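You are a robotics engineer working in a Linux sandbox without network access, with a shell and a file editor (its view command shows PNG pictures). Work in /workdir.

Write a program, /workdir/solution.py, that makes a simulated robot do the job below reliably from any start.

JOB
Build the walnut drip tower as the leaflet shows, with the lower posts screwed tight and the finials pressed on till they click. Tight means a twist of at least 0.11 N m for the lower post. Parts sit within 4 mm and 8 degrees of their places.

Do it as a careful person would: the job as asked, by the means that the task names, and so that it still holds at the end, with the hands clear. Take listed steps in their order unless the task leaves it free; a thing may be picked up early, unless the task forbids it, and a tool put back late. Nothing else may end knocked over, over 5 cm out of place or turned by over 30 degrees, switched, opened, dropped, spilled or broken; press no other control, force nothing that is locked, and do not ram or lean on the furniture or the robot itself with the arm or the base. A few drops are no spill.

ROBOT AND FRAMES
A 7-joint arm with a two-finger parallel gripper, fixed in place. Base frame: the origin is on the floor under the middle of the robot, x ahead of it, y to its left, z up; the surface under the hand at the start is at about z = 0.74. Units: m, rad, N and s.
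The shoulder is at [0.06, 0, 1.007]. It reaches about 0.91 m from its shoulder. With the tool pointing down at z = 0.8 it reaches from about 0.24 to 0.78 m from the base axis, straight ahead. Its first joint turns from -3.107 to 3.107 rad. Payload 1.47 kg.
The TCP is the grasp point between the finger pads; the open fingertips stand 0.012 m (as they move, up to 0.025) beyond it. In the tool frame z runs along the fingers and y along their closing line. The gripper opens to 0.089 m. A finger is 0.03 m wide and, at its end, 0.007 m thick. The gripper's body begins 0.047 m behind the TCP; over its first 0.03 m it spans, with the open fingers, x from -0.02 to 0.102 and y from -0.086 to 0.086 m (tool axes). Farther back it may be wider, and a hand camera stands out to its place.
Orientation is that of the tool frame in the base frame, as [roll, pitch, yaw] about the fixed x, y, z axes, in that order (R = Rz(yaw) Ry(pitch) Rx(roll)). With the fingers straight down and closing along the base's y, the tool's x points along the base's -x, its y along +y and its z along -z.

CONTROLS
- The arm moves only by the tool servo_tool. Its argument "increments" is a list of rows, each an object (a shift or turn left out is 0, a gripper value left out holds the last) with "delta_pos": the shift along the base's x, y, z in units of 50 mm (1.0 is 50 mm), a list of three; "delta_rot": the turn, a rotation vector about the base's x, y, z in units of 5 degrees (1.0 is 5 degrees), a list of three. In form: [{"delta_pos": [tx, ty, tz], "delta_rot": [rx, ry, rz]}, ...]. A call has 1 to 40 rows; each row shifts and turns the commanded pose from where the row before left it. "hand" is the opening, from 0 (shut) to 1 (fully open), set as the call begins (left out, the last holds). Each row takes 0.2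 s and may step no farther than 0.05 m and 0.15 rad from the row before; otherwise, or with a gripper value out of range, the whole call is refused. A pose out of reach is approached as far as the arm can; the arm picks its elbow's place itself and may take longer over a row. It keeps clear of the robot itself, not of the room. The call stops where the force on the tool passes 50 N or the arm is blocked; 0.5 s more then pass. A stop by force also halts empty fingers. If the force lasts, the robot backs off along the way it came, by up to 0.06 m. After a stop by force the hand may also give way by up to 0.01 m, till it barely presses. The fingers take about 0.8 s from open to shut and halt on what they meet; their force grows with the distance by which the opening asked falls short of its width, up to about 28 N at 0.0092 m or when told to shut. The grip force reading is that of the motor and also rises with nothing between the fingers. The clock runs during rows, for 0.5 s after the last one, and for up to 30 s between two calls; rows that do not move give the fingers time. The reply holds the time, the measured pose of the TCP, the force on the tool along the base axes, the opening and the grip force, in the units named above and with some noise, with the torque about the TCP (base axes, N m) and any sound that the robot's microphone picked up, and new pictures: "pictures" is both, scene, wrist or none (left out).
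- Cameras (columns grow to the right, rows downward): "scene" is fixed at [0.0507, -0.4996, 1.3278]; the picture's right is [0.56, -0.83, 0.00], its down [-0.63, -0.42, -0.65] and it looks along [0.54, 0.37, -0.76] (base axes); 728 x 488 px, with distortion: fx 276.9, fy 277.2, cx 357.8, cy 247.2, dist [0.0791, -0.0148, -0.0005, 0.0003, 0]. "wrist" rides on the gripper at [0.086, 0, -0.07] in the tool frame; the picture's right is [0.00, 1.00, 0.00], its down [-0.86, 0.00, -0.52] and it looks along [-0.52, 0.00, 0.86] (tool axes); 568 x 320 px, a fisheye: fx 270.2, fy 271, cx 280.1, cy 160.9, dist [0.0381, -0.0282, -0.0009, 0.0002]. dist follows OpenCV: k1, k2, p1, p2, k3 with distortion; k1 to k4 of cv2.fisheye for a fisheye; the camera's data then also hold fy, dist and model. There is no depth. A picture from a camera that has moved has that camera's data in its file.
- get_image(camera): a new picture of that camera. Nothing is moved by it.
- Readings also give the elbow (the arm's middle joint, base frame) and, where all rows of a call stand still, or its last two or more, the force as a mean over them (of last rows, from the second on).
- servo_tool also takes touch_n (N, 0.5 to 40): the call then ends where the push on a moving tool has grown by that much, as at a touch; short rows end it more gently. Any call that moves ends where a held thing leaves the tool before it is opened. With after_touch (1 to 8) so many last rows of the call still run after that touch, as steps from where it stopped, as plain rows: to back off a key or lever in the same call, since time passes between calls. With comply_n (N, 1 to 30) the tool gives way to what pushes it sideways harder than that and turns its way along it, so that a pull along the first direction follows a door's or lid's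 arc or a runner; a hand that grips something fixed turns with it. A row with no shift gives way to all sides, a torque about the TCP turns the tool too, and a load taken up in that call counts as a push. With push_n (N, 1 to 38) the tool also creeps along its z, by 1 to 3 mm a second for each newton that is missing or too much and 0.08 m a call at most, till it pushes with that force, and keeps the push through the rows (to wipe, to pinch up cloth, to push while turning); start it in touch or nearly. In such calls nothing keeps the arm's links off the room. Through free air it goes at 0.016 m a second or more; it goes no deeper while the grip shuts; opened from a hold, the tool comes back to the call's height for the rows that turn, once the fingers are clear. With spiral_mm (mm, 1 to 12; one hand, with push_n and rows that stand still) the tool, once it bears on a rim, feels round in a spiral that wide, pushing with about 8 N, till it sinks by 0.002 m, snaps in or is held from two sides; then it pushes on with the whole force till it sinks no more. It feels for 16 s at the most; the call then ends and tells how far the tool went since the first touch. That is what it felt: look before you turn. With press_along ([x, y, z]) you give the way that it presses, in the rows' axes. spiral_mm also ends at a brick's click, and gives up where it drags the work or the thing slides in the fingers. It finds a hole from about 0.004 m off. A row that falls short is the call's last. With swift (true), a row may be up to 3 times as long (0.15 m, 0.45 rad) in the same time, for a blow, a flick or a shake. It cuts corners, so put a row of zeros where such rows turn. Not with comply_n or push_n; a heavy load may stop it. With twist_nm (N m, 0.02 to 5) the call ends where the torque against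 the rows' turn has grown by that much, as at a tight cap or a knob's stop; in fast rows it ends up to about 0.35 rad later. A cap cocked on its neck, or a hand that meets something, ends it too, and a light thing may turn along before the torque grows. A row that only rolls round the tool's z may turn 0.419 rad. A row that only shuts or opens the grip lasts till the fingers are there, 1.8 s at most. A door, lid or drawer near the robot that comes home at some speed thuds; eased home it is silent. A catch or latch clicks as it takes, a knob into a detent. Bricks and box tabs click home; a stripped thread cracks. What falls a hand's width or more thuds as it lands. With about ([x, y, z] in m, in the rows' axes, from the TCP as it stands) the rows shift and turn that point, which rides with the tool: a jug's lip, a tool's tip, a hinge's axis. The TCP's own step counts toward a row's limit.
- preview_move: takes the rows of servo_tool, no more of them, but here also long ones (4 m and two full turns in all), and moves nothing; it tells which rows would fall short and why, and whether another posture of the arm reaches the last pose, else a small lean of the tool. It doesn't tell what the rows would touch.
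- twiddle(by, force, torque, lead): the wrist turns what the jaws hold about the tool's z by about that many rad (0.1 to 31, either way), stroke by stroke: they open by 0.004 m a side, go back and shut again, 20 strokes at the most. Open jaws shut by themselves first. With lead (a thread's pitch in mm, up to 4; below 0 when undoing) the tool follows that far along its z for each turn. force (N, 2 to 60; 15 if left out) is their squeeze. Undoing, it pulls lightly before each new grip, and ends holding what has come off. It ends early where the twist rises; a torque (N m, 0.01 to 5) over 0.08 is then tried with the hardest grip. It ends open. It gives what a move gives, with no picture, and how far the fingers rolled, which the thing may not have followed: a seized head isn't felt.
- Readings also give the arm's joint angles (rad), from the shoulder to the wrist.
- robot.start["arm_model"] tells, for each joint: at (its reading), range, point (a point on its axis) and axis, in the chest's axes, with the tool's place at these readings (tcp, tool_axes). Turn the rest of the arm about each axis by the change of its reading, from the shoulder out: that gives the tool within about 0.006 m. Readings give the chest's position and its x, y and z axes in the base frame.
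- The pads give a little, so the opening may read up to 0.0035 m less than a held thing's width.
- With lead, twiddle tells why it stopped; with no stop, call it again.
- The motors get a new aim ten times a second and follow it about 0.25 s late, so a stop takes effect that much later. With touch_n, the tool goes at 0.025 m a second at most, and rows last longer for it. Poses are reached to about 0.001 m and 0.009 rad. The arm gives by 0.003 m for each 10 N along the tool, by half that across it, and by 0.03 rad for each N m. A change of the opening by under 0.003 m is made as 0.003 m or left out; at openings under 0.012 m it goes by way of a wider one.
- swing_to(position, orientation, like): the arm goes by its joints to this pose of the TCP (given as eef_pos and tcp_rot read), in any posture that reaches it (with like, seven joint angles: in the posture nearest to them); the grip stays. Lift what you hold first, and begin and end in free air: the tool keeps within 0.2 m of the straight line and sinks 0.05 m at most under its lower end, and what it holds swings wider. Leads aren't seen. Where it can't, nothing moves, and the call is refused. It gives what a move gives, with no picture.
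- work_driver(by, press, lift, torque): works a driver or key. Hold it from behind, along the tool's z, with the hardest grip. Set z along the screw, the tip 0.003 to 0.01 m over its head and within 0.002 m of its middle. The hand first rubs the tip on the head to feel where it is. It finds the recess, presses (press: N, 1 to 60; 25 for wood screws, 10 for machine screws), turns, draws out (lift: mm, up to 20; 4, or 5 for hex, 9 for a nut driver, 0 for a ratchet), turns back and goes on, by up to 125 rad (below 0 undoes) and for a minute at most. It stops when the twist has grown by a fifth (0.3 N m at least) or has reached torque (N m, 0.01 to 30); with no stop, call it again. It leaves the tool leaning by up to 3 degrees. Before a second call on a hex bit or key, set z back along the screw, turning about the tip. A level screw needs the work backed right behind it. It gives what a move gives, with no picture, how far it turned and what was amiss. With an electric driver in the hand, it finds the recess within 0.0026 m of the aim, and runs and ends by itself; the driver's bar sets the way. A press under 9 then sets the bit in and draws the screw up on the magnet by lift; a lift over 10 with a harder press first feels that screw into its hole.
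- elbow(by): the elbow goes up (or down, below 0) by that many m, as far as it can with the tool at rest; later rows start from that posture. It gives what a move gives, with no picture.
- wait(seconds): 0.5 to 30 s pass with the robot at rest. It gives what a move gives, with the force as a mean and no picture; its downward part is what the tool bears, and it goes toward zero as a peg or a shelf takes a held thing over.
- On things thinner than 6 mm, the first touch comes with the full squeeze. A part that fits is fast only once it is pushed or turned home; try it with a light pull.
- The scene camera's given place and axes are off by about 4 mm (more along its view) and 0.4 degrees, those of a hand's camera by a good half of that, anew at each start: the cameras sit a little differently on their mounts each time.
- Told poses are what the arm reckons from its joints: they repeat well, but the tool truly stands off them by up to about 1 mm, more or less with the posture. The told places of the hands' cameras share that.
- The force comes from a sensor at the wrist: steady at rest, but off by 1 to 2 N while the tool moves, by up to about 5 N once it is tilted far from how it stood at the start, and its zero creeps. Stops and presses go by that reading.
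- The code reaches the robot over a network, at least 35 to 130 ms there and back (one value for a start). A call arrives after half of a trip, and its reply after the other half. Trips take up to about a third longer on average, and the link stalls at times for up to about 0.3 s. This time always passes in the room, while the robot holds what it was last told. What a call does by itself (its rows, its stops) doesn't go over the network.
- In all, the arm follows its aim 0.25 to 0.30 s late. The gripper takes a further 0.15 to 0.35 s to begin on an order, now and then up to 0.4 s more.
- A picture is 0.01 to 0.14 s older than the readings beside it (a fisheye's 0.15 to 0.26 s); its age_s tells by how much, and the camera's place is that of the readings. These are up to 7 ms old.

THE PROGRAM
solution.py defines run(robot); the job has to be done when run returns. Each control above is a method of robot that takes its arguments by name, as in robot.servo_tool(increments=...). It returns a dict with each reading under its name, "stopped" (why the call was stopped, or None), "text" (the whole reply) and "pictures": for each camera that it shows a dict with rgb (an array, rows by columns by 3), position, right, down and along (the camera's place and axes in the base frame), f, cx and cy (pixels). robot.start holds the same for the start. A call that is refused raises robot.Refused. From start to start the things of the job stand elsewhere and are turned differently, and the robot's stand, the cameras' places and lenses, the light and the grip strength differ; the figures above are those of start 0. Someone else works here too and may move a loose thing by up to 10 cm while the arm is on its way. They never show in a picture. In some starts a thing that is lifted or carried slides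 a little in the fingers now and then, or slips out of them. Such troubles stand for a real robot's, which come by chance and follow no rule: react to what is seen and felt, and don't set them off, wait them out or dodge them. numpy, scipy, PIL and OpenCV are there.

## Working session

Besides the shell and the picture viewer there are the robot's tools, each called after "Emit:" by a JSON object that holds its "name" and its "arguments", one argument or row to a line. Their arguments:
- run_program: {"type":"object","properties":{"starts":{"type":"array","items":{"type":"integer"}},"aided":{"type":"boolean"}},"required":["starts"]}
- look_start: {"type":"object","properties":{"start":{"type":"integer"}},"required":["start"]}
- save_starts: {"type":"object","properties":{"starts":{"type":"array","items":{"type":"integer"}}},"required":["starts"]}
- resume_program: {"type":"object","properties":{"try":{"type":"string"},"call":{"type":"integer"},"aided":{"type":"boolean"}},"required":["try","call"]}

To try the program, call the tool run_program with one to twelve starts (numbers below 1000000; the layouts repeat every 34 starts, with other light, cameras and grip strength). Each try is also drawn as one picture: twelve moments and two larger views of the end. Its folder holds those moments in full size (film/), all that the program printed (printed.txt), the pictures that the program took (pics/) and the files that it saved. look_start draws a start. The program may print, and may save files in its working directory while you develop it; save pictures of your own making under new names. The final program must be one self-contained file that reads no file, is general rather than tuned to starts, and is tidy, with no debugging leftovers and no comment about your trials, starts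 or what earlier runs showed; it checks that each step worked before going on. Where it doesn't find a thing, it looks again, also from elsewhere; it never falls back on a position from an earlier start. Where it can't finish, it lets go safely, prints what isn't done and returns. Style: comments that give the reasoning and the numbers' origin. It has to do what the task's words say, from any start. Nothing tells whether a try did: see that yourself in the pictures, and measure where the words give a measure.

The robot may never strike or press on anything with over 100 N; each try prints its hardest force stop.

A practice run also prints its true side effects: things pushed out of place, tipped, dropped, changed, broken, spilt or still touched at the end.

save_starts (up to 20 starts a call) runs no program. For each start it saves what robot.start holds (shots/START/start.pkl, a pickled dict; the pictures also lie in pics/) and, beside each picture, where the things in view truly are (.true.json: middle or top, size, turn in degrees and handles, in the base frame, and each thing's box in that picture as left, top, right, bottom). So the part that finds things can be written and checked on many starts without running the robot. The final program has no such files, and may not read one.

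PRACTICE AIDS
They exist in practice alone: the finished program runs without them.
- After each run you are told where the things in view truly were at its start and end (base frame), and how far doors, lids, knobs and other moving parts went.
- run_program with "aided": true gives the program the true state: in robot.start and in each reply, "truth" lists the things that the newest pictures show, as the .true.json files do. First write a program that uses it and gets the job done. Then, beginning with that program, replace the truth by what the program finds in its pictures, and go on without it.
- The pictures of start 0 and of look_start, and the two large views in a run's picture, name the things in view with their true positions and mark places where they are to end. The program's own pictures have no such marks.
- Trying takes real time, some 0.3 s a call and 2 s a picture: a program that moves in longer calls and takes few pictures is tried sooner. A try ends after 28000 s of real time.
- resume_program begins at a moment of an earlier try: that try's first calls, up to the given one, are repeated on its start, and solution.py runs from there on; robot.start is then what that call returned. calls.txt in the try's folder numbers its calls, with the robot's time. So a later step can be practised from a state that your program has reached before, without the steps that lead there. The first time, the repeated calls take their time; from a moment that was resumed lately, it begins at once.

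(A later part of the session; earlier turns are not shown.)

```bash
cd /workdir; cat t_rec.py dd.py t_hunt.py; cat dev_hooks.py mk.py
```

```text
"""recoverability: random resting poses of a dropped part; args: seed count steps(comma)"""
import sys; A=sys.argv[1:]; sys.argv=sys.argv[:1]
exec(open('/workdir/t_up.py').read())
VERB=False
STOCKS=[0,1,2,3,4,5,6,7,8,9,10,11,12,13,14,15,16,18,24,26,28,32]
STABLE={LOWER_POST:(90,),UPPER_POST:(90,),CARAFE:(90,90,120,180),COVER:(0,180,180),SHELF:(0,),RING:(0,180,180),BREW_GLASS:(90,90,90,180),FILTER:(108,),DISH:(0,180,180),FINIAL:(90,90,90,180),VALVE:(61,61,180),WATER_GLASS:(90,90,90,180),LID:(0,145,145)}
UPTO={CARAFE:35,COVER:82,RING:82,DISH:82,LID:82,FILTER:55,FINIAL:35,LOWER_POST:6,UPPER_POST:6,WATER_GLASS:12,SHELF:80}
def settled(b,t):
    spot=np.r_[t.middle[:2],b.floor(t.middle)]; tilt=t.pose.tilt/DEG
    new=0 if tilt<=UPTO.get(t.shape,-1) else min([x for x in STABLE[t.shape] if x],key=lambda x:abs(x-tilt))
    if t.shape is VALVE: new=61 if tilt<115 else 180
    return resting(t.shape,new*DEG,bearing(t.pose.axis) if t.shape.round else t.pose.yaw,spot)
class Done(Exception): pass
def scene(seed,k):
    r=np.random.default_rng([seed,k]); n=r.choice(STOCKS); b=upto(n,k); step=STEPS[k-1]; sh=step.shape
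    # parts that would have been moved out of the way
    part=[t for t in b.in_turn() if t.shape is sh][0]; b.room.loose.remove(part)
    for t in [t for t in b.room.loose if t.shape is sh]: b.room.loose.remove(t)
    for _ in range(300):
        p=part.middle+(b.seat(step).p-part.middle)*r.uniform(0,1)+r.normal(0,.05,3); p[2]=b.floor(p)
        onb=(abs(b.room.tower[0].pose.local(p)[:2])<BASE.half[:2]-.005).all()
        if onb: p[2]=TABLE+.018
        t=resting(sh,r.choice(STABLE[sh])*DEG,r.uniform(0,6.28),p+UP*.0003); sk=t.pose.apply(sh.skin)
        if b.room.table.distance(sk+UP*.05).max()<0 and min(o.distance(sk).min() for o in b.room.things)>-.0005 and not any(overlap(t,o) for o in b.room.loose+b.room.tower[1:]): break
    b.room.loose.append(t); return n,b,t,onb
def trial(seed,k,verb=False):
    global print
    n,b,t,onb=scene(seed,k); acts=[]; t0=time.time(); P=__builtins__.print if hasattr(__builtins__,'print') else __builtins__['print']
    near=min(((o.distance(t.pose.apply(t.shape.skin)+UP*.003).min(),o.shape.name) for o in b.room.things if o is not t))
    print=lambda *a,**kw: acts.append(' '.join(map(str,a)).strip()[:45]) or (verb and P(*a))
    def hunt(shape,near):
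        if not b.laid: raise Done('stuck')
        b.room.loose.append(settled(b,b.laid)); b.laid=None
    b.hunt=hunt; b.shut_in=lambda:[]
    def cw():
        if len(b.room.tower)>k: raise Done('ok')
        if time.time()-t0>150: raise Done('slow')
        return False
    b.clear_way=cw
    try: b.build(); res='ok'
    except Done as d: res=str(d)
    except Trouble as e: res='gave up'
    print=P
    acts=[a.replace('Step %d: '%k,'').replace('the '+t.shape.name,'')[:22] for a in acts if a.startswith(('set down','nudge','holder','OUT','Step')) and 'laid down' not in a and "can't be grasped" not in a]
    if res!='ok' or len(acts)>2 or time.time()-t0>30: print(f"{k} {t.shape.name} seed {seed} L{n} tilt {t.pose.tilt/DEG:.0f} r {np.hypot(*(t.middle-SHOULDER)[:2]):.2f} rel {wrap(bearing(t.pose.axis)-outward(t.middle))/DEG:.0f} {'ONBASE' if onb else ''} near {near[1]} {near[0]*1000:.0f}: {res} {time.time()-t0:.0f}s",acts[:6],flush=True)
    return res=='ok'
if A and A[0]!='x':
    for k in map(int,A[2].split(',')):
        t0=time.time(); o=[trial(s,k) for s in range(int(A[0]),int(A[0])+int(A[1]))]; print('=====',k,STEPS[k-1].shape.name,sum(o),'/',len(o),round(time.time()-t0),'s',flush=True)
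exec(open('/workdir/ov.py').read())
class FB(Builder):
    def __init__(s,cam): s.room,s.camera,s.held,s.trays,s.holders=Room(),cam,None,[],[]
STARTS=[22,23,25,27,29,31,33,2]
def drops(start):
    run=f'022_start{start}'; cam,V=load2(run); D=pickle.load(open(f'/workdir/runs/{run}/drops.pkl','rb')); out=[]
    for i,d in enumerate(D):
        b=FB(cam); _restore(b,d['state']); b.room.fixtures=[t for t in b.room.fixtures if t.shape.name!='bin2']
        d.update(b=b,V=V[slice(*d['views'])],shape=STEPS[d['k']].shape,name=f'{start}.{i}',S=[v for v in V if v.tag.startswith('survey<_drops')]); out.append(d)
    return out
exec(open('/workdir/dd.py').read())
def label(t,d):
    u=d['u']; e=np.linalg.norm(t.middle-u['centre']) if u else 9
    if e<.02: return f"T({e*1000:.0f}mm,{t.pose.tilt/DEG-u['tilt']:+.0f})"
    for x in d['T']+[x for v in d['V'] for x in v.truth]:
        if NAMES.get(x['name'],FINIAL if 'finial' in x['name'] else 0) is t.shape and np.linalg.norm(t.middle-x['centre'])<.01: return 'other'
    return f'F{t.pose.tilt/DEG:.0f}'+('' if t.shape is not FINIAL else str((t.middle*1000).round()))
_s=search
def search(sh,v,spots,*a):
    global NS; NS=len(spots); return _s(sh,v,spots,*a)
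only=sys.argv[2:] 
for s in map(int,sys.argv[1].split(',')):
    for d in drops(s):
        if only and not any(o in d['shape'].name or o==d['name'] for o in only): continue
        if d['u'] and d['u']['centre'][2]<.7 or not d['V']: continue
        b,sh,V=d['b'],d['shape'],d['V']; t0=time.time(); ch=Chart(V)
        c=b.sightings(sh,V,ch,d['near']) if hasattr(b,'sightings') else b.candidates(sh,V,ch,RESTING_TILTS[sh],.1,d['near'])
        c.sort(key=lambda t:-t.rating)
        print(d['name'],sh.name,d['u'] and (d['u']['tilt'],round(np.linalg.norm((d['u']['centre']-d['near'])[:2])*1000)),f'{time.time()-t0:.0f}s',NS,' | '.join(f'{t.rating:.2f} {label(t,d)}' for t in c[:3]),flush=True)


# ======== development hooks (not part of the final program)
import pickle, time, sys, os, json, traceback
np.set_printoptions(precision=1, suppress=True, linewidth=200)
_SH = {s.name: s for s in sum(LISTING, [BASE, TRAY, COLLAR, RIBS])}
def _pack(t):
    if t is None: return None
    sh = t.shape
    key = sh.name if sh.name in _SH else (('holder', HOLDERS.index(sh)) if sh in HOLDERS else (type(sh).__name__, sh.name, tuple(sh.half * 2000)))
    return key, t.pose.p.copy(), t.pose.R.copy(), getattr(t, 'rating', None)
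def _unpack(k):
    if k is None: return None
    key, p, R, rating = k
    sh = _SH[key] if isinstance(key, str) else HOLDERS[key[1]] if key[0] == 'holder' else {'Tray': Tray, 'Board': Board}[key[0]](key[1], key[2], [], None)
    if type(sh) is Tray and sh is not TRAY:
        R = R @ turn(UP * np.pi / 2 * (sh.half[0] > sh.half[1])); sh = TRAY
    t = Thing(sh, Pose(p, R), rating or 0)
    return t
def _state(b):
    return dict(fix=b.camera.fix.copy(), gain=b.camera.gain, fixtures=[_pack(t) for t in b.room.fixtures], loose=[_pack(t) for t in b.room.loose],
                tower=[_pack(t) for t in b.room.tower], held=_pack(b.held), table=_pack(b.room.table))
def _restore(b, s):
    b.camera.fix, b.camera.gain = s['fix'], s['gain']
    b.room.fixtures, b.room.loose, b.room.tower = ([_unpack(k) for k in s[n]] for n in ('fixtures', 'loose', 'tower'))
    b.held = _unpack(s['held'])
    b.trays = [t for t in b.room.fixtures if isinstance(t.shape, Tray)]
    b.holders = [t for t in b.room.fixtures if t.shape in HOLDERS]
    b.room.table = _unpack(s.get('table'))
    b.room.bins = [t for t in b.room.fixtures if t.shape.name == 'bin']
LOG, TR = [], []
def dbg(*a):
    TR.append(f"[{_R.n} {_R.t:.0f}] " + ' '.join(str(x) for x in a))
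class _Rob:
    def __init__(s, r): s.r, s.n, s.t, s.start, s.Refused = r, 0, 0, r.start, r.Refused
    def __getattr__(s, k):
        def f(**kw):
            out = getattr(s.r, k)(**kw); s.n += 1; s.t = out.get('time', s.t)
            txt = out['text']
            extra = [l.split(';')[0].replace('the force on the tool changed by as much as was asked', 'touch') for l in txt.split('\n') if not l.startswith(('time', 'eef', 'tcp', 'joint', 'elbow:', 'chest', 'ft_t', 'grip', 'pict', 'truth', 'wrist_f', 'mean f', 'strokes', 'wrist', 'scene'))]
            if k == 'elbow': dbg('    elbow')
            elif extra and 'eef_pos' in out: dbg('   ', k, round(out['eef_pos'][2] * 1000, 1), np.array(out['wrist_force']), ' / '.join(extra)[:200])
            return out
        return f
def _wrap(name, before=None, after=None):
    old = getattr(Builder, name)
    def new(self, *a, **k):
        ctx = before(self, *a, **k) if before else None
        out = old(self, *a, **k)
        if after: after(self, out, ctx, *a, **k)
        return out
    setattr(Builder, name, new)
def _view(b, v, c):
    f = sys._getframe(2); names = []
    while f and len(names) < 4:
        if f.f_code.co_name not in ('new', 'go', '<listcomp>', 'rise', 'carry', 'build', 'run', '_run'): names.append(f.f_code.co_name)
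        f = f.f_back
    LOG.append(dict(n=_R.n, tag='<'.join(names), pic={k: x for k, x in v.picture.items() if k != 'rgb'}, jpg=cv2.imencode('.png', v.picture['rgb'])[1],
                    p=v.hand.p, R=v.hand.R, w=v.width, truth=b.arm.reply.get('truth'), state=_state(b)))
_wrap('view', after=_view)
def _mount(b, step):
    dbg('==== step', len(b.room.tower), step.shape.name, 'cpu', round(time.process_time()), 'q3', b.arm.reply['joint angles'][2])
    pickle.dump(_state(b), open(f'state_{_R.n}.pkl', 'wb')); _flush()
    return len(b.room.tower)
def _truth(b, t):
    """error of a believed thing against the truth (mm), if aided"""
    key = {'lower post': 'lower post', 'upper post': 'upper post', 'carafe': 'drip carafe', 'lid': 'tower lid'}.get(t.shape.name, t.shape.name)
    c = [u for u in b.arm.reply.get('truth') or [] if key in u['name']]
    if not c: return ''
    u = min(c, key=lambda u: np.linalg.norm(u['centre'] - t.middle)); e = (t.middle - u['centre']) * 1000
    return f"err {e} truetilt {u['tilt']}" if np.linalg.norm(e) < 40 else ''
def _mounted(b, o, c, step, *a):
    t = b.room.tower[-1]; rel = b.room.tower[0].pose.local(t.middle) * 1000 - [step.side * 72, 0, step.seat + t.shape.height * 500]
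    dbg('placed', step.shape.name, rel, 'tilt', round(t.pose.tilt / DEG, 1), _truth(b, t))
_wrap('mount', _mount)
_wrap('inspect', after=_mounted)
_wrap('hunt', lambda b, s, near: dbg('hunt', s.name, near * 1000), lambda b, o, c, s, near: dbg('  found', [f"{t.middle * 1000} tilt {t.pose.tilt / DEG:.0f} r {getattr(t, 'rating', None) or 0:.2f}" for t in b.room.loose if t.shape is s]))
_wrap('grip', lambda b, plan: dbg('plan', plan.thing.shape.name, 'pick', np.array(hand_angles(plan.pick @ plan.grasp.hand)) / DEG, 'cost', round(plan.grasp.cost, 2), round(plan.cost, 2), 'at', plan.thing.middle * 1000, 'tilt', round(plan.thing.pose.tilt / DEG)))
_wrap('remeasure', after=lambda b, o, c, t, v: dbg('  remeasure', t.shape.name, len(v), o and f'{(o.middle - t.middle) * 1000} tilt {o.pose.tilt / DEG:.1f} r {o.rating:.2f} z {o.pose.p[2] * 1000:.1f}'))
_wrap('grounded', after=lambda b, o, c, t, v: dbg('  grounded', (o.middle - t.middle) * 1000, _truth(b, o)))
_wrap('check_hold', lambda b, *a: b.grasp.hand.inverse(), lambda b, o, c, *a: dbg('  SLID' if o else '  hold', (b.held.pose.p - c.p) * 1000, turn_between(c.R, b.held.pose.R) / DEG, 'support', round(b.support, 2), 'w', b.arm.width, _truth(b, b.carried())))
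_wrap('refit_tower', lambda b, v: b.room.tower[0], lambda b, o, c, v: dbg('  refit', (b.room.tower[0].pose.p - c.pose.p) * 1000, round(wrap(b.room.tower[0].pose.yaw - c.pose.yaw) / DEG, 2), 'support', o and round(o, 2), _truth(b, b.room.tower[0])))
_wrap('insert', after=lambda b, o, c, seat, *a: dbg('  inserted' if o else '  NOT IN', (b.carried().pose.p - seat.p) * 1000, b.arm.force, np.array(hand_angles(b.arm.pose)) / DEG))
def _stock(b, o, c):
    dbg('fix', b.camera.fix * 1000, 'trays', len(b.trays), 'holders', len(b.holders), 'clutter', [(t.shape.half[:2] * 2000).round().tolist() for t in b.room.fixtures if t.shape.name == 'bin'])
    dbg(' | '.join(f"{t.shape.name[:9]} {t.rating:.2f}" + (f" tilt {t.pose.tilt / DEG:.0f}" if t.pose.tilt > .06 else '') for t in b.room.loose))
_wrap('take_stock', after=_stock)
_g = Arm.grip
def _grip(a, w, **k):
    _g(a, w, **k); dbg('    grip', round(w * 1000, 1), '->', round(a.width * 1000, 1), a.reply['grip_force'], a.force)
Arm.grip = _grip
def _flush(): open('trace.txt', 'w').write('\n'.join(TR) + '\n')
_move = Builder.move
ARMED = []
def _dropmove(b, poses, **o):
    if ARMED and b.held and sys._getframe(2).f_code.co_name == 'carry':
        ARMED.pop(); k = _RNG.integers(1, max(len(poses) - 1, 2))
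        b.arm.follow(poses[:k]); part = b.carried()
        b.arm.follow(poses[k:k + 3], width=b.arm.width + 0.007); b.arm.read(b.robot.wait(seconds=0.6)); b.arm.grip(0.0)
        dbg('  FORCED DROP', part.shape.name, 'row', k, 'of', len(poses), 'foot', part.pose.p * 1000)
        b.held = Thing(part.shape, b.arm.pose.inverse() @ part.pose.shifted((b.arm.pose.p - (part.pose @ b.grasp.hand).p) * .5))
        return _move(b, [], rest=1)
    return _move(b, poses, **o)
Builder.move = _dropmove
def _drops(b):
    base = b.room.tower[0]; OUT = []
    for k in _RNG.permutation(18)[:DROPS]:
        step = STEPS[k]; b.room.tower = [base]
        if np.linalg.norm((b.arm.pose.p - base.pose.p)[:2]) < 0.25 or b.arm.pose.p[2] < 1.2: b.withdraw()
        for s in STEPS[:k]: b.room.tower.append(Thing(s.shape, b.seat(s)))
        parts = [t for t in b.in_turn() if t.shape is step.shape and t.pose.tilt < .1]
        places = spins(step.shape, b.seat(step))
        plan = parts and b.plan(parts[0], places, step.hover * MM, leans_for(parts[0]))
        if not plan: continue
        try:
            b.take(plan); ARMED.append(1); b.arm.heard = ''
            b.carry(places, step.hover * MM, plan.grasp)
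        except Lost as l:
            if 'slipped' not in str(l): dbg(l); continue
            b.room.tower = [base]; n0 = len(LOG)
            b.look_round(l.thing.middle * [1, 1, 0] + UP * TABLE)
            r = b.robot.get_image(camera='scene'); T = r['truth']
            key = {'carafe': 'drip carafe', 'lid': 'tower lid'}.get(step.shape.name, step.shape.name)
            c = [u for u in T + [u for L in LOG[n0:] for u in L['truth']] if u['name'].endswith(key) and all(np.linalg.norm(u['centre'] - t.middle) > .008 for t in b.room.loose if t.shape is step.shape) and all(np.linalg.norm(np.subtract(u['centre'], o['u']['centre'])) > .008 for o in OUT if o['u'])]
            u = min(c, key=lambda u: np.linalg.norm((u['centre'] - l.thing.middle)[:2])) if c else None
            OUT.append(dict(k=int(k), near=l.thing.middle, views=(n0, len(LOG)), u=u, T=T, scene=r['pictures']['scene'], state=_state(b)))
            print('DROP', key, 'h', round(l.thing.pose.p[2] * 1000 - 740), u and ('went', round(np.linalg.norm((u['centre'] - l.thing.middle)[:2]) * 1000), 'z', round(u['centre'][2] * 1000 - 740), 'tilt', u['tilt']), b.arm.heard.replace('heard: ', ''))
            if u: b.room.fixtures.append(Thing(Board('bin2', [step.shape.bound * 2000] * 2 + [(u['centre'][2] - TABLE) * 2000], [], None), Pose([*u['centre'][:2], TABLE])))
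        except Trouble as t:
            dbg(t)
            if b.held: b.let_go()
        ARMED.clear(); pickle.dump(OUT, open('drops.pkl', 'wb'))
    b.room.tower = [base]; b.survey(offset=5)
    pickle.dump(OUT, open('drops.pkl', 'wb'))
    raise KeyboardInterrupt
_run = run
def run(robot):
    global _R, print
    _R = _Rob(robot); _print = print
    def print(*a): _print(*a); dbg('PRINT', *a)
    if RESUME:
        _R.n = RESUME[1]
        Builder.take_stock = lambda b: _restore(b, RESUME[2])
    global _RNG
    _RNG = np.random.default_rng(int(abs(robot.start['pictures']['scene']['position'][0]) * 1e6))
    def drops(b):
        try: _drops(b)
        except Trouble as t: dbg(traceback.format_exc()); raise KeyboardInterrupt
    if DROPS: Builder.clear_way = drops
    if FORCE:
        old_take = Builder.take; done = set()
        def take(b, plan):
            old_take(b, plan)
            if plan.thing.shape is b.step.shape and len(b.room.tower) not in done:
                done.add(len(b.room.tower))
                if _RNG.uniform() < FORCE: ARMED.append(1)
        Builder.take = take
    if STOP < 0:
        def stop(b):
            pickle.dump(_state(b), open('state_0.pkl', 'wb'))
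            import resource; dbg('mem', resource.getrusage(0).ru_maxrss / 1000, 'cpu', time.process_time())
            raise KeyboardInterrupt
        Builder.clear_way = stop
    elif STOP:
        old = Builder.mount
        def mount(b, step):
            if len(b.room.tower) > STOP: raise KeyboardInterrupt
            return old(b, step)
        Builder.mount = mount
    try: _run(_R)
    except KeyboardInterrupt: pass
    except Exception: dbg(traceback.format_exc()); _print(traceback.format_exc()[-400:])
    _flush(); pickle.dump(LOG, open('log.pkl', 'wb'))
"""python3 mk.py [final] [stop=N] [resume=RUN:CALL]"""
import sys,glob,pickle,base64
a=dict((x.split('=')+[1])[:2] for x in sys.argv[1:])
s=''.join(open(f).read() for f in sorted(glob.glob('/workdir/src/*.py')))
if 'final' not in a:
    s+=open('/workdir/dev_hooks.py').read()+f"STOP={int(a.get('stop',0))}\nRESUME=None\nDROPS={int(a.get('drops',0))}\nFORCE={float(a.get('force',0))}\n"
    if 'resume' in a:
        run,call=a['resume'].split(':')
        s+=f"import base64\nRESUME=({run!r},{call},pickle.loads(base64.b64decode({base64.b64encode(open(f'/workdir/runs/{run}/state_{call}.pkl','rb').read())!r})))\n"
compile(s,'solution.py','exec'); open('/workdir/solution.py','w').write(s)
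```

```bash
cd /workdir; cat t_dry.py; cat ed.py
```

```text
"""dry run of all plans on stock/N.pkl with an ideal robot"""
exec(open('/workdir/dv.py').read())
import traceback
class FA:
    def __init__(s,b): s.b=b; s.pose=s.aim=from_polar([0,0.36,1.12,0,.2,0]); s.width=0; s.heard='snap'; s.stopped=None; s.reply={'text':'torque asked'}; s.rows=0
    def follow(s,poses,rest=0,width=None,**k):
        poses=list(poses); s.rows+=len(poses)+rest
        if poses:
            sp=postures(poses).spare
            if sp.min()<0.001: print('      OUT OF REACH',sys._getframe(1).f_code.co_name,sys._getframe(2).f_code.co_name,sp.min())
            s.pose=s.aim=poses[-1]
        if width is not None: s.width=width
        s.heard='snap'
        return True
    straight=Arm.straight; shift=Arm.shift
    def grip(s,w,**k): s.width=w if w>0 or not s.b.pl else s.b.pl.grasp.width
    def lift_elbow(s): pass
    def read(s,*a): pass
class Dummy:
    def __getattr__(s,k): return lambda *a,**k: None
fit=lambda things,*a,**k:(things,1.0)
class FB(Builder):
    def __init__(s): s.room,s.camera,s.held,s.trays,s.holders=Room(),Camera(),None,[],[]; s.arm=FA(s); s.robot=Dummy(); s.pl=None; s.laid=None; s.random=np.random.default_rng(0)
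    def view(s): return None
    def take_stock(s): pass
    def remeasure(s,t,v): t=Thing(t.shape,t.pose); t.rating=1; return t
    def grounded(s,t,v): return t
    def check_hold(s,v): return False
    def grip(s,plan):
        s.pl=plan; h=plan.pick@plan.grasp.hand
        if VERB or plan.cost>1.8: print(f'   {len(s.room.tower)} {plan.thing.shape.name} pick',(np.array(hand_angles(h))/DEG).round(),'cost',round(plan.grasp.cost,2),round(plan.cost,2),'r',to_polar(h)[1].round(3),'spare',(postures([h]).spare*1000).round(),'gap',round(s.room.gap([h],plan.grasp.balls,[plan.thing])*1000,1),'pinch',(h.local(plan.thing.middle)*1000).round(1))
        Builder.grip(s,plan)
    def insert(s,seat,*a):
        s.arm.straight(respun(s.held.shape, seat, s.carried().pose) @ s.held.pose.inverse()); return True
    def set_down(s,places):
        print('      set down')
        try: Builder.set_down(s,places)
        except Lost as l: s.laid=l.thing; raise
    def nudge(s,t):
        p=s.arm.pose; n=s.arm.rows; a=[]; f=s.feel; s.feel=lambda g,*x:(a.append(g),f(g))[1]
        Builder.nudge(s,t); del s.feel
        print('      nudge',t.shape.name,a and ((a[1].p-a[0].p)*1000,(a[0].p-t.middle)*1000,np.array(hand_angles(a[0]))/DEG))
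        if a: s.laid=Thing(t.shape,t.pose.shifted((a[1].p-a[0].p)*.8))
    def hunt(s,shape,near):
        if s.laid: s.room.loose.append(s.laid); s.laid=None
        else: raise ValueError('hunt '+shape.name)
    def put_in_holder(s,t):
        r=Builder.put_in_holder(s,t); r and print('      holder',t.shape.name); return r
VERB='-v' in sys.argv
for n in sys.argv[1:]:
    if n=='-v': continue
    b=FB(); _restore(b,pickle.load(open(f'/workdir/stock/{n}.pkl','rb'))); t0=time.time(); print('== start',n,'base r',np.hypot(*(b.room.tower[0].pose.p-SHOULDER)[:2]).round(3),flush=True)
    try: b.build(); print('   done',round(time.time()-t0),'s rows',b.arm.rows,flush=True)
    except Exception as e: print('   FAILED',traceback.format_exc()[-300:],flush=True)
def sub(f,a,b,n=1):
    f='/workdir/'+(f if '.' in f else [x for x in __import__('glob').glob('src/*') if x.startswith('src/'+f)][0]); s=open(f).read()
    assert s.count(a)>=1,('missing',f,a[:60]); assert n==0 or s.count(a)==n,('many',f,a[:60],s.count(a))
    open(f,'w').write(s.replace(a,b))
def span(f,a,z,b):
    f='/workdir/'+(f if '.' in f else [x for x in __import__('glob').glob('src/*') if x.startswith('src/'+f)][0]); s=open(f).read()
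    i=s.index(a); j=s.index(z,i+1) if z else len(s)
    open(f,'w').write(s[:i]+b+s[j:])
```

```bash
cd /workdir; ls runs | sed 's/_start.*//' | sort | uniq -c | awk '{printf "%s:%s ",$2,$1}'; echo; grep -h -A8 "plan seat ring" runs/00[0-9]*/trace.txt runs/01[0-2]*/trace.txt 2>/dev/null | grep "grip 0.0" | awk '{print $6,$7}' | sort | uniq -c | sort -k1nr | head -20; cat runs/022*/printed.txt | grep DROP | sort -k2,3 | cut -c1-110
```

```text
002:1 004:1 005:1 006:1 007:1 008:12 009:2 010:1 011:6 012:1 013:1 014:1 015:6 016:10 017:12 018:10 019:1 020:1 021:8 022:8 
DROP brew glass h 168 ('went', 90, 'z', 28, 'tilt', 90) thud
DROP brew glass h 191 ('went', 68, 'z', 47, 'tilt', 87) thud
DROP carafe cover h 140 ('went', 14, 'z', 13, 'tilt', 0) thud
DROP carafe cover h 149 ('went', 20, 'z', 13, 'tilt', 0) thud
DROP carafe cover h 168 ('went', 14, 'z', 13, 'tilt', 0) 
DROP drip carafe h 120 ('went', 11, 'z', 56, 'tilt', 0) thud
DROP drip valve h 122 ('went', 42, 'z', 14, 'tilt', 61) thud
DROP finial h 150 None thud
DROP finial h 222 ('went', 272, 'z', 11, 'tilt', 0) thud
DROP finial h 306 None thud, thud
DROP finial h 317 None thud
DROP finial h 320 None thud
DROP finial h 321 None thud
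DROP finial h 85 None 
DROP lower post h 106 ('went', 77, 'z', 20, 'tilt', 96) thud
DROP lower post h 140 None 
DROP lower post h 188 ('went', 143, 'z', 16, 'tilt', 90) thud
DROP lower post h 61 ('went', 86, 'z', 28, 'tilt', 90) 
DROP lower post h 84 None thud
DROP seat ring h 134 ('went', 17, 'z', 30, 'tilt', 18) thud
DROP seat ring h 152 ('went', 75, 'z', 8, 'tilt', 180) thud
DROP seat ring h 159 ('went', 101, 'z', 32, 'tilt', 167) thud
DROP seat ring h 310 None thud
DROP seat ring h 326 ('went', 25, 'z', 38, 'tilt', 0) thud
DROP seat ring h 328 ('went', 27, 'z', 36, 'tilt', 32) thud
DROP seat ring h 342 ('went', 63, 'z', 26, 'tilt', 129) thud
DROP seat ring h 348 ('went', 2343, 'z', -713, 'tilt', 90) thudthud, thud, thud
DROP shelf h 161 ('went', 14, 'z', 5, 'tilt', 0) thud
DROP shelf h 206 ('went', 27, 'z', 31, 'tilt', 10) thud
DROP shelf h 207 ('went', 20, 'z', 34, 'tilt', 16) thud
DROP shelf h 211 ('went', 30, 'z', 25, 'tilt', 10) 
DROP shelf h 226 ('went', 32, 'z', 49, 'tilt', 5) thud
DROP shelf h 330 ('went', 18, 'z', 39, 'tilt', 5) thud
DROP shelf h 93 ('went', 20, 'z', 24, 'tilt', 8) 
DROP shower dish h 119 ('went', 3, 'z', 8, 'tilt', 0) thud
DROP shower dish h 243 ('went', 11, 'z', 28, 'tilt', 5) thud
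DROP shower dish h 274 ('went', 10, 'z', 29, 'tilt', 0) thud
DROP shower dish h 275 ('went', 17, 'z', 29, 'tilt', 0) thud
DROP stone filter h 143 ('went', 12, 'z', 35, 'tilt', 0) thud
DROP stone filter h 167 ('went', 32, 'z', 21, 'tilt', 109) 
DROP stone filter h 270 ('went', 89, 'z', 33, 'tilt', 109) thud
DROP stone filter h 272 ('went', 130, 'z', 22, 'tilt', 128) thud
DROP stone filter h 272 ('went', 159, 'z', 29, 'tilt', 0) thud
DROP tower lid h 308 ('went', 34, 'z', 21, 'tilt', 142) thud
DROP tower lid h 407 ('went', 34, 'z', 14, 'tilt', 0) thud
DROP tower lid h 415 ('went', 26, 'z', 32, 'tilt', 0) thud
DROP tower lid h 425 ('went', 417, 'z', -586, 'tilt', 180) thudthud
DROP tower lid h 433 ('went', 86, 'z', 23, 'tilt', 26) thud
DROP upper post h 157 ('went', 96, 'z', 21, 'tilt', 81) thud
DROP upper post h 186 ('went', 270, 'z', 20, 'tilt', 82) thudthud
DROP upper post h 197 ('went', 8, 'z', 92, 'tilt', 0) thud
DROP upper post h 198 ('went', 93, 'z', 28, 'tilt', 90) thud
DROP upper post h 211 ('went', 8, 'z', 92, 'tilt', 0) thud
DROP water glass h 245 ('went', 77, 'z', 36, 'tilt', 90) thud
DROP water glass h 288 ('went', 1487, 'z', -710, 'tilt', 90) thudthudthud
DROP water glass h 303 ('went', 20, 'z', -704, 'tilt', 61) thud, thudthud
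DROP water glass h 330 ('went', 299, 'z', -710, 'tilt', 90) thud, thudthud
```

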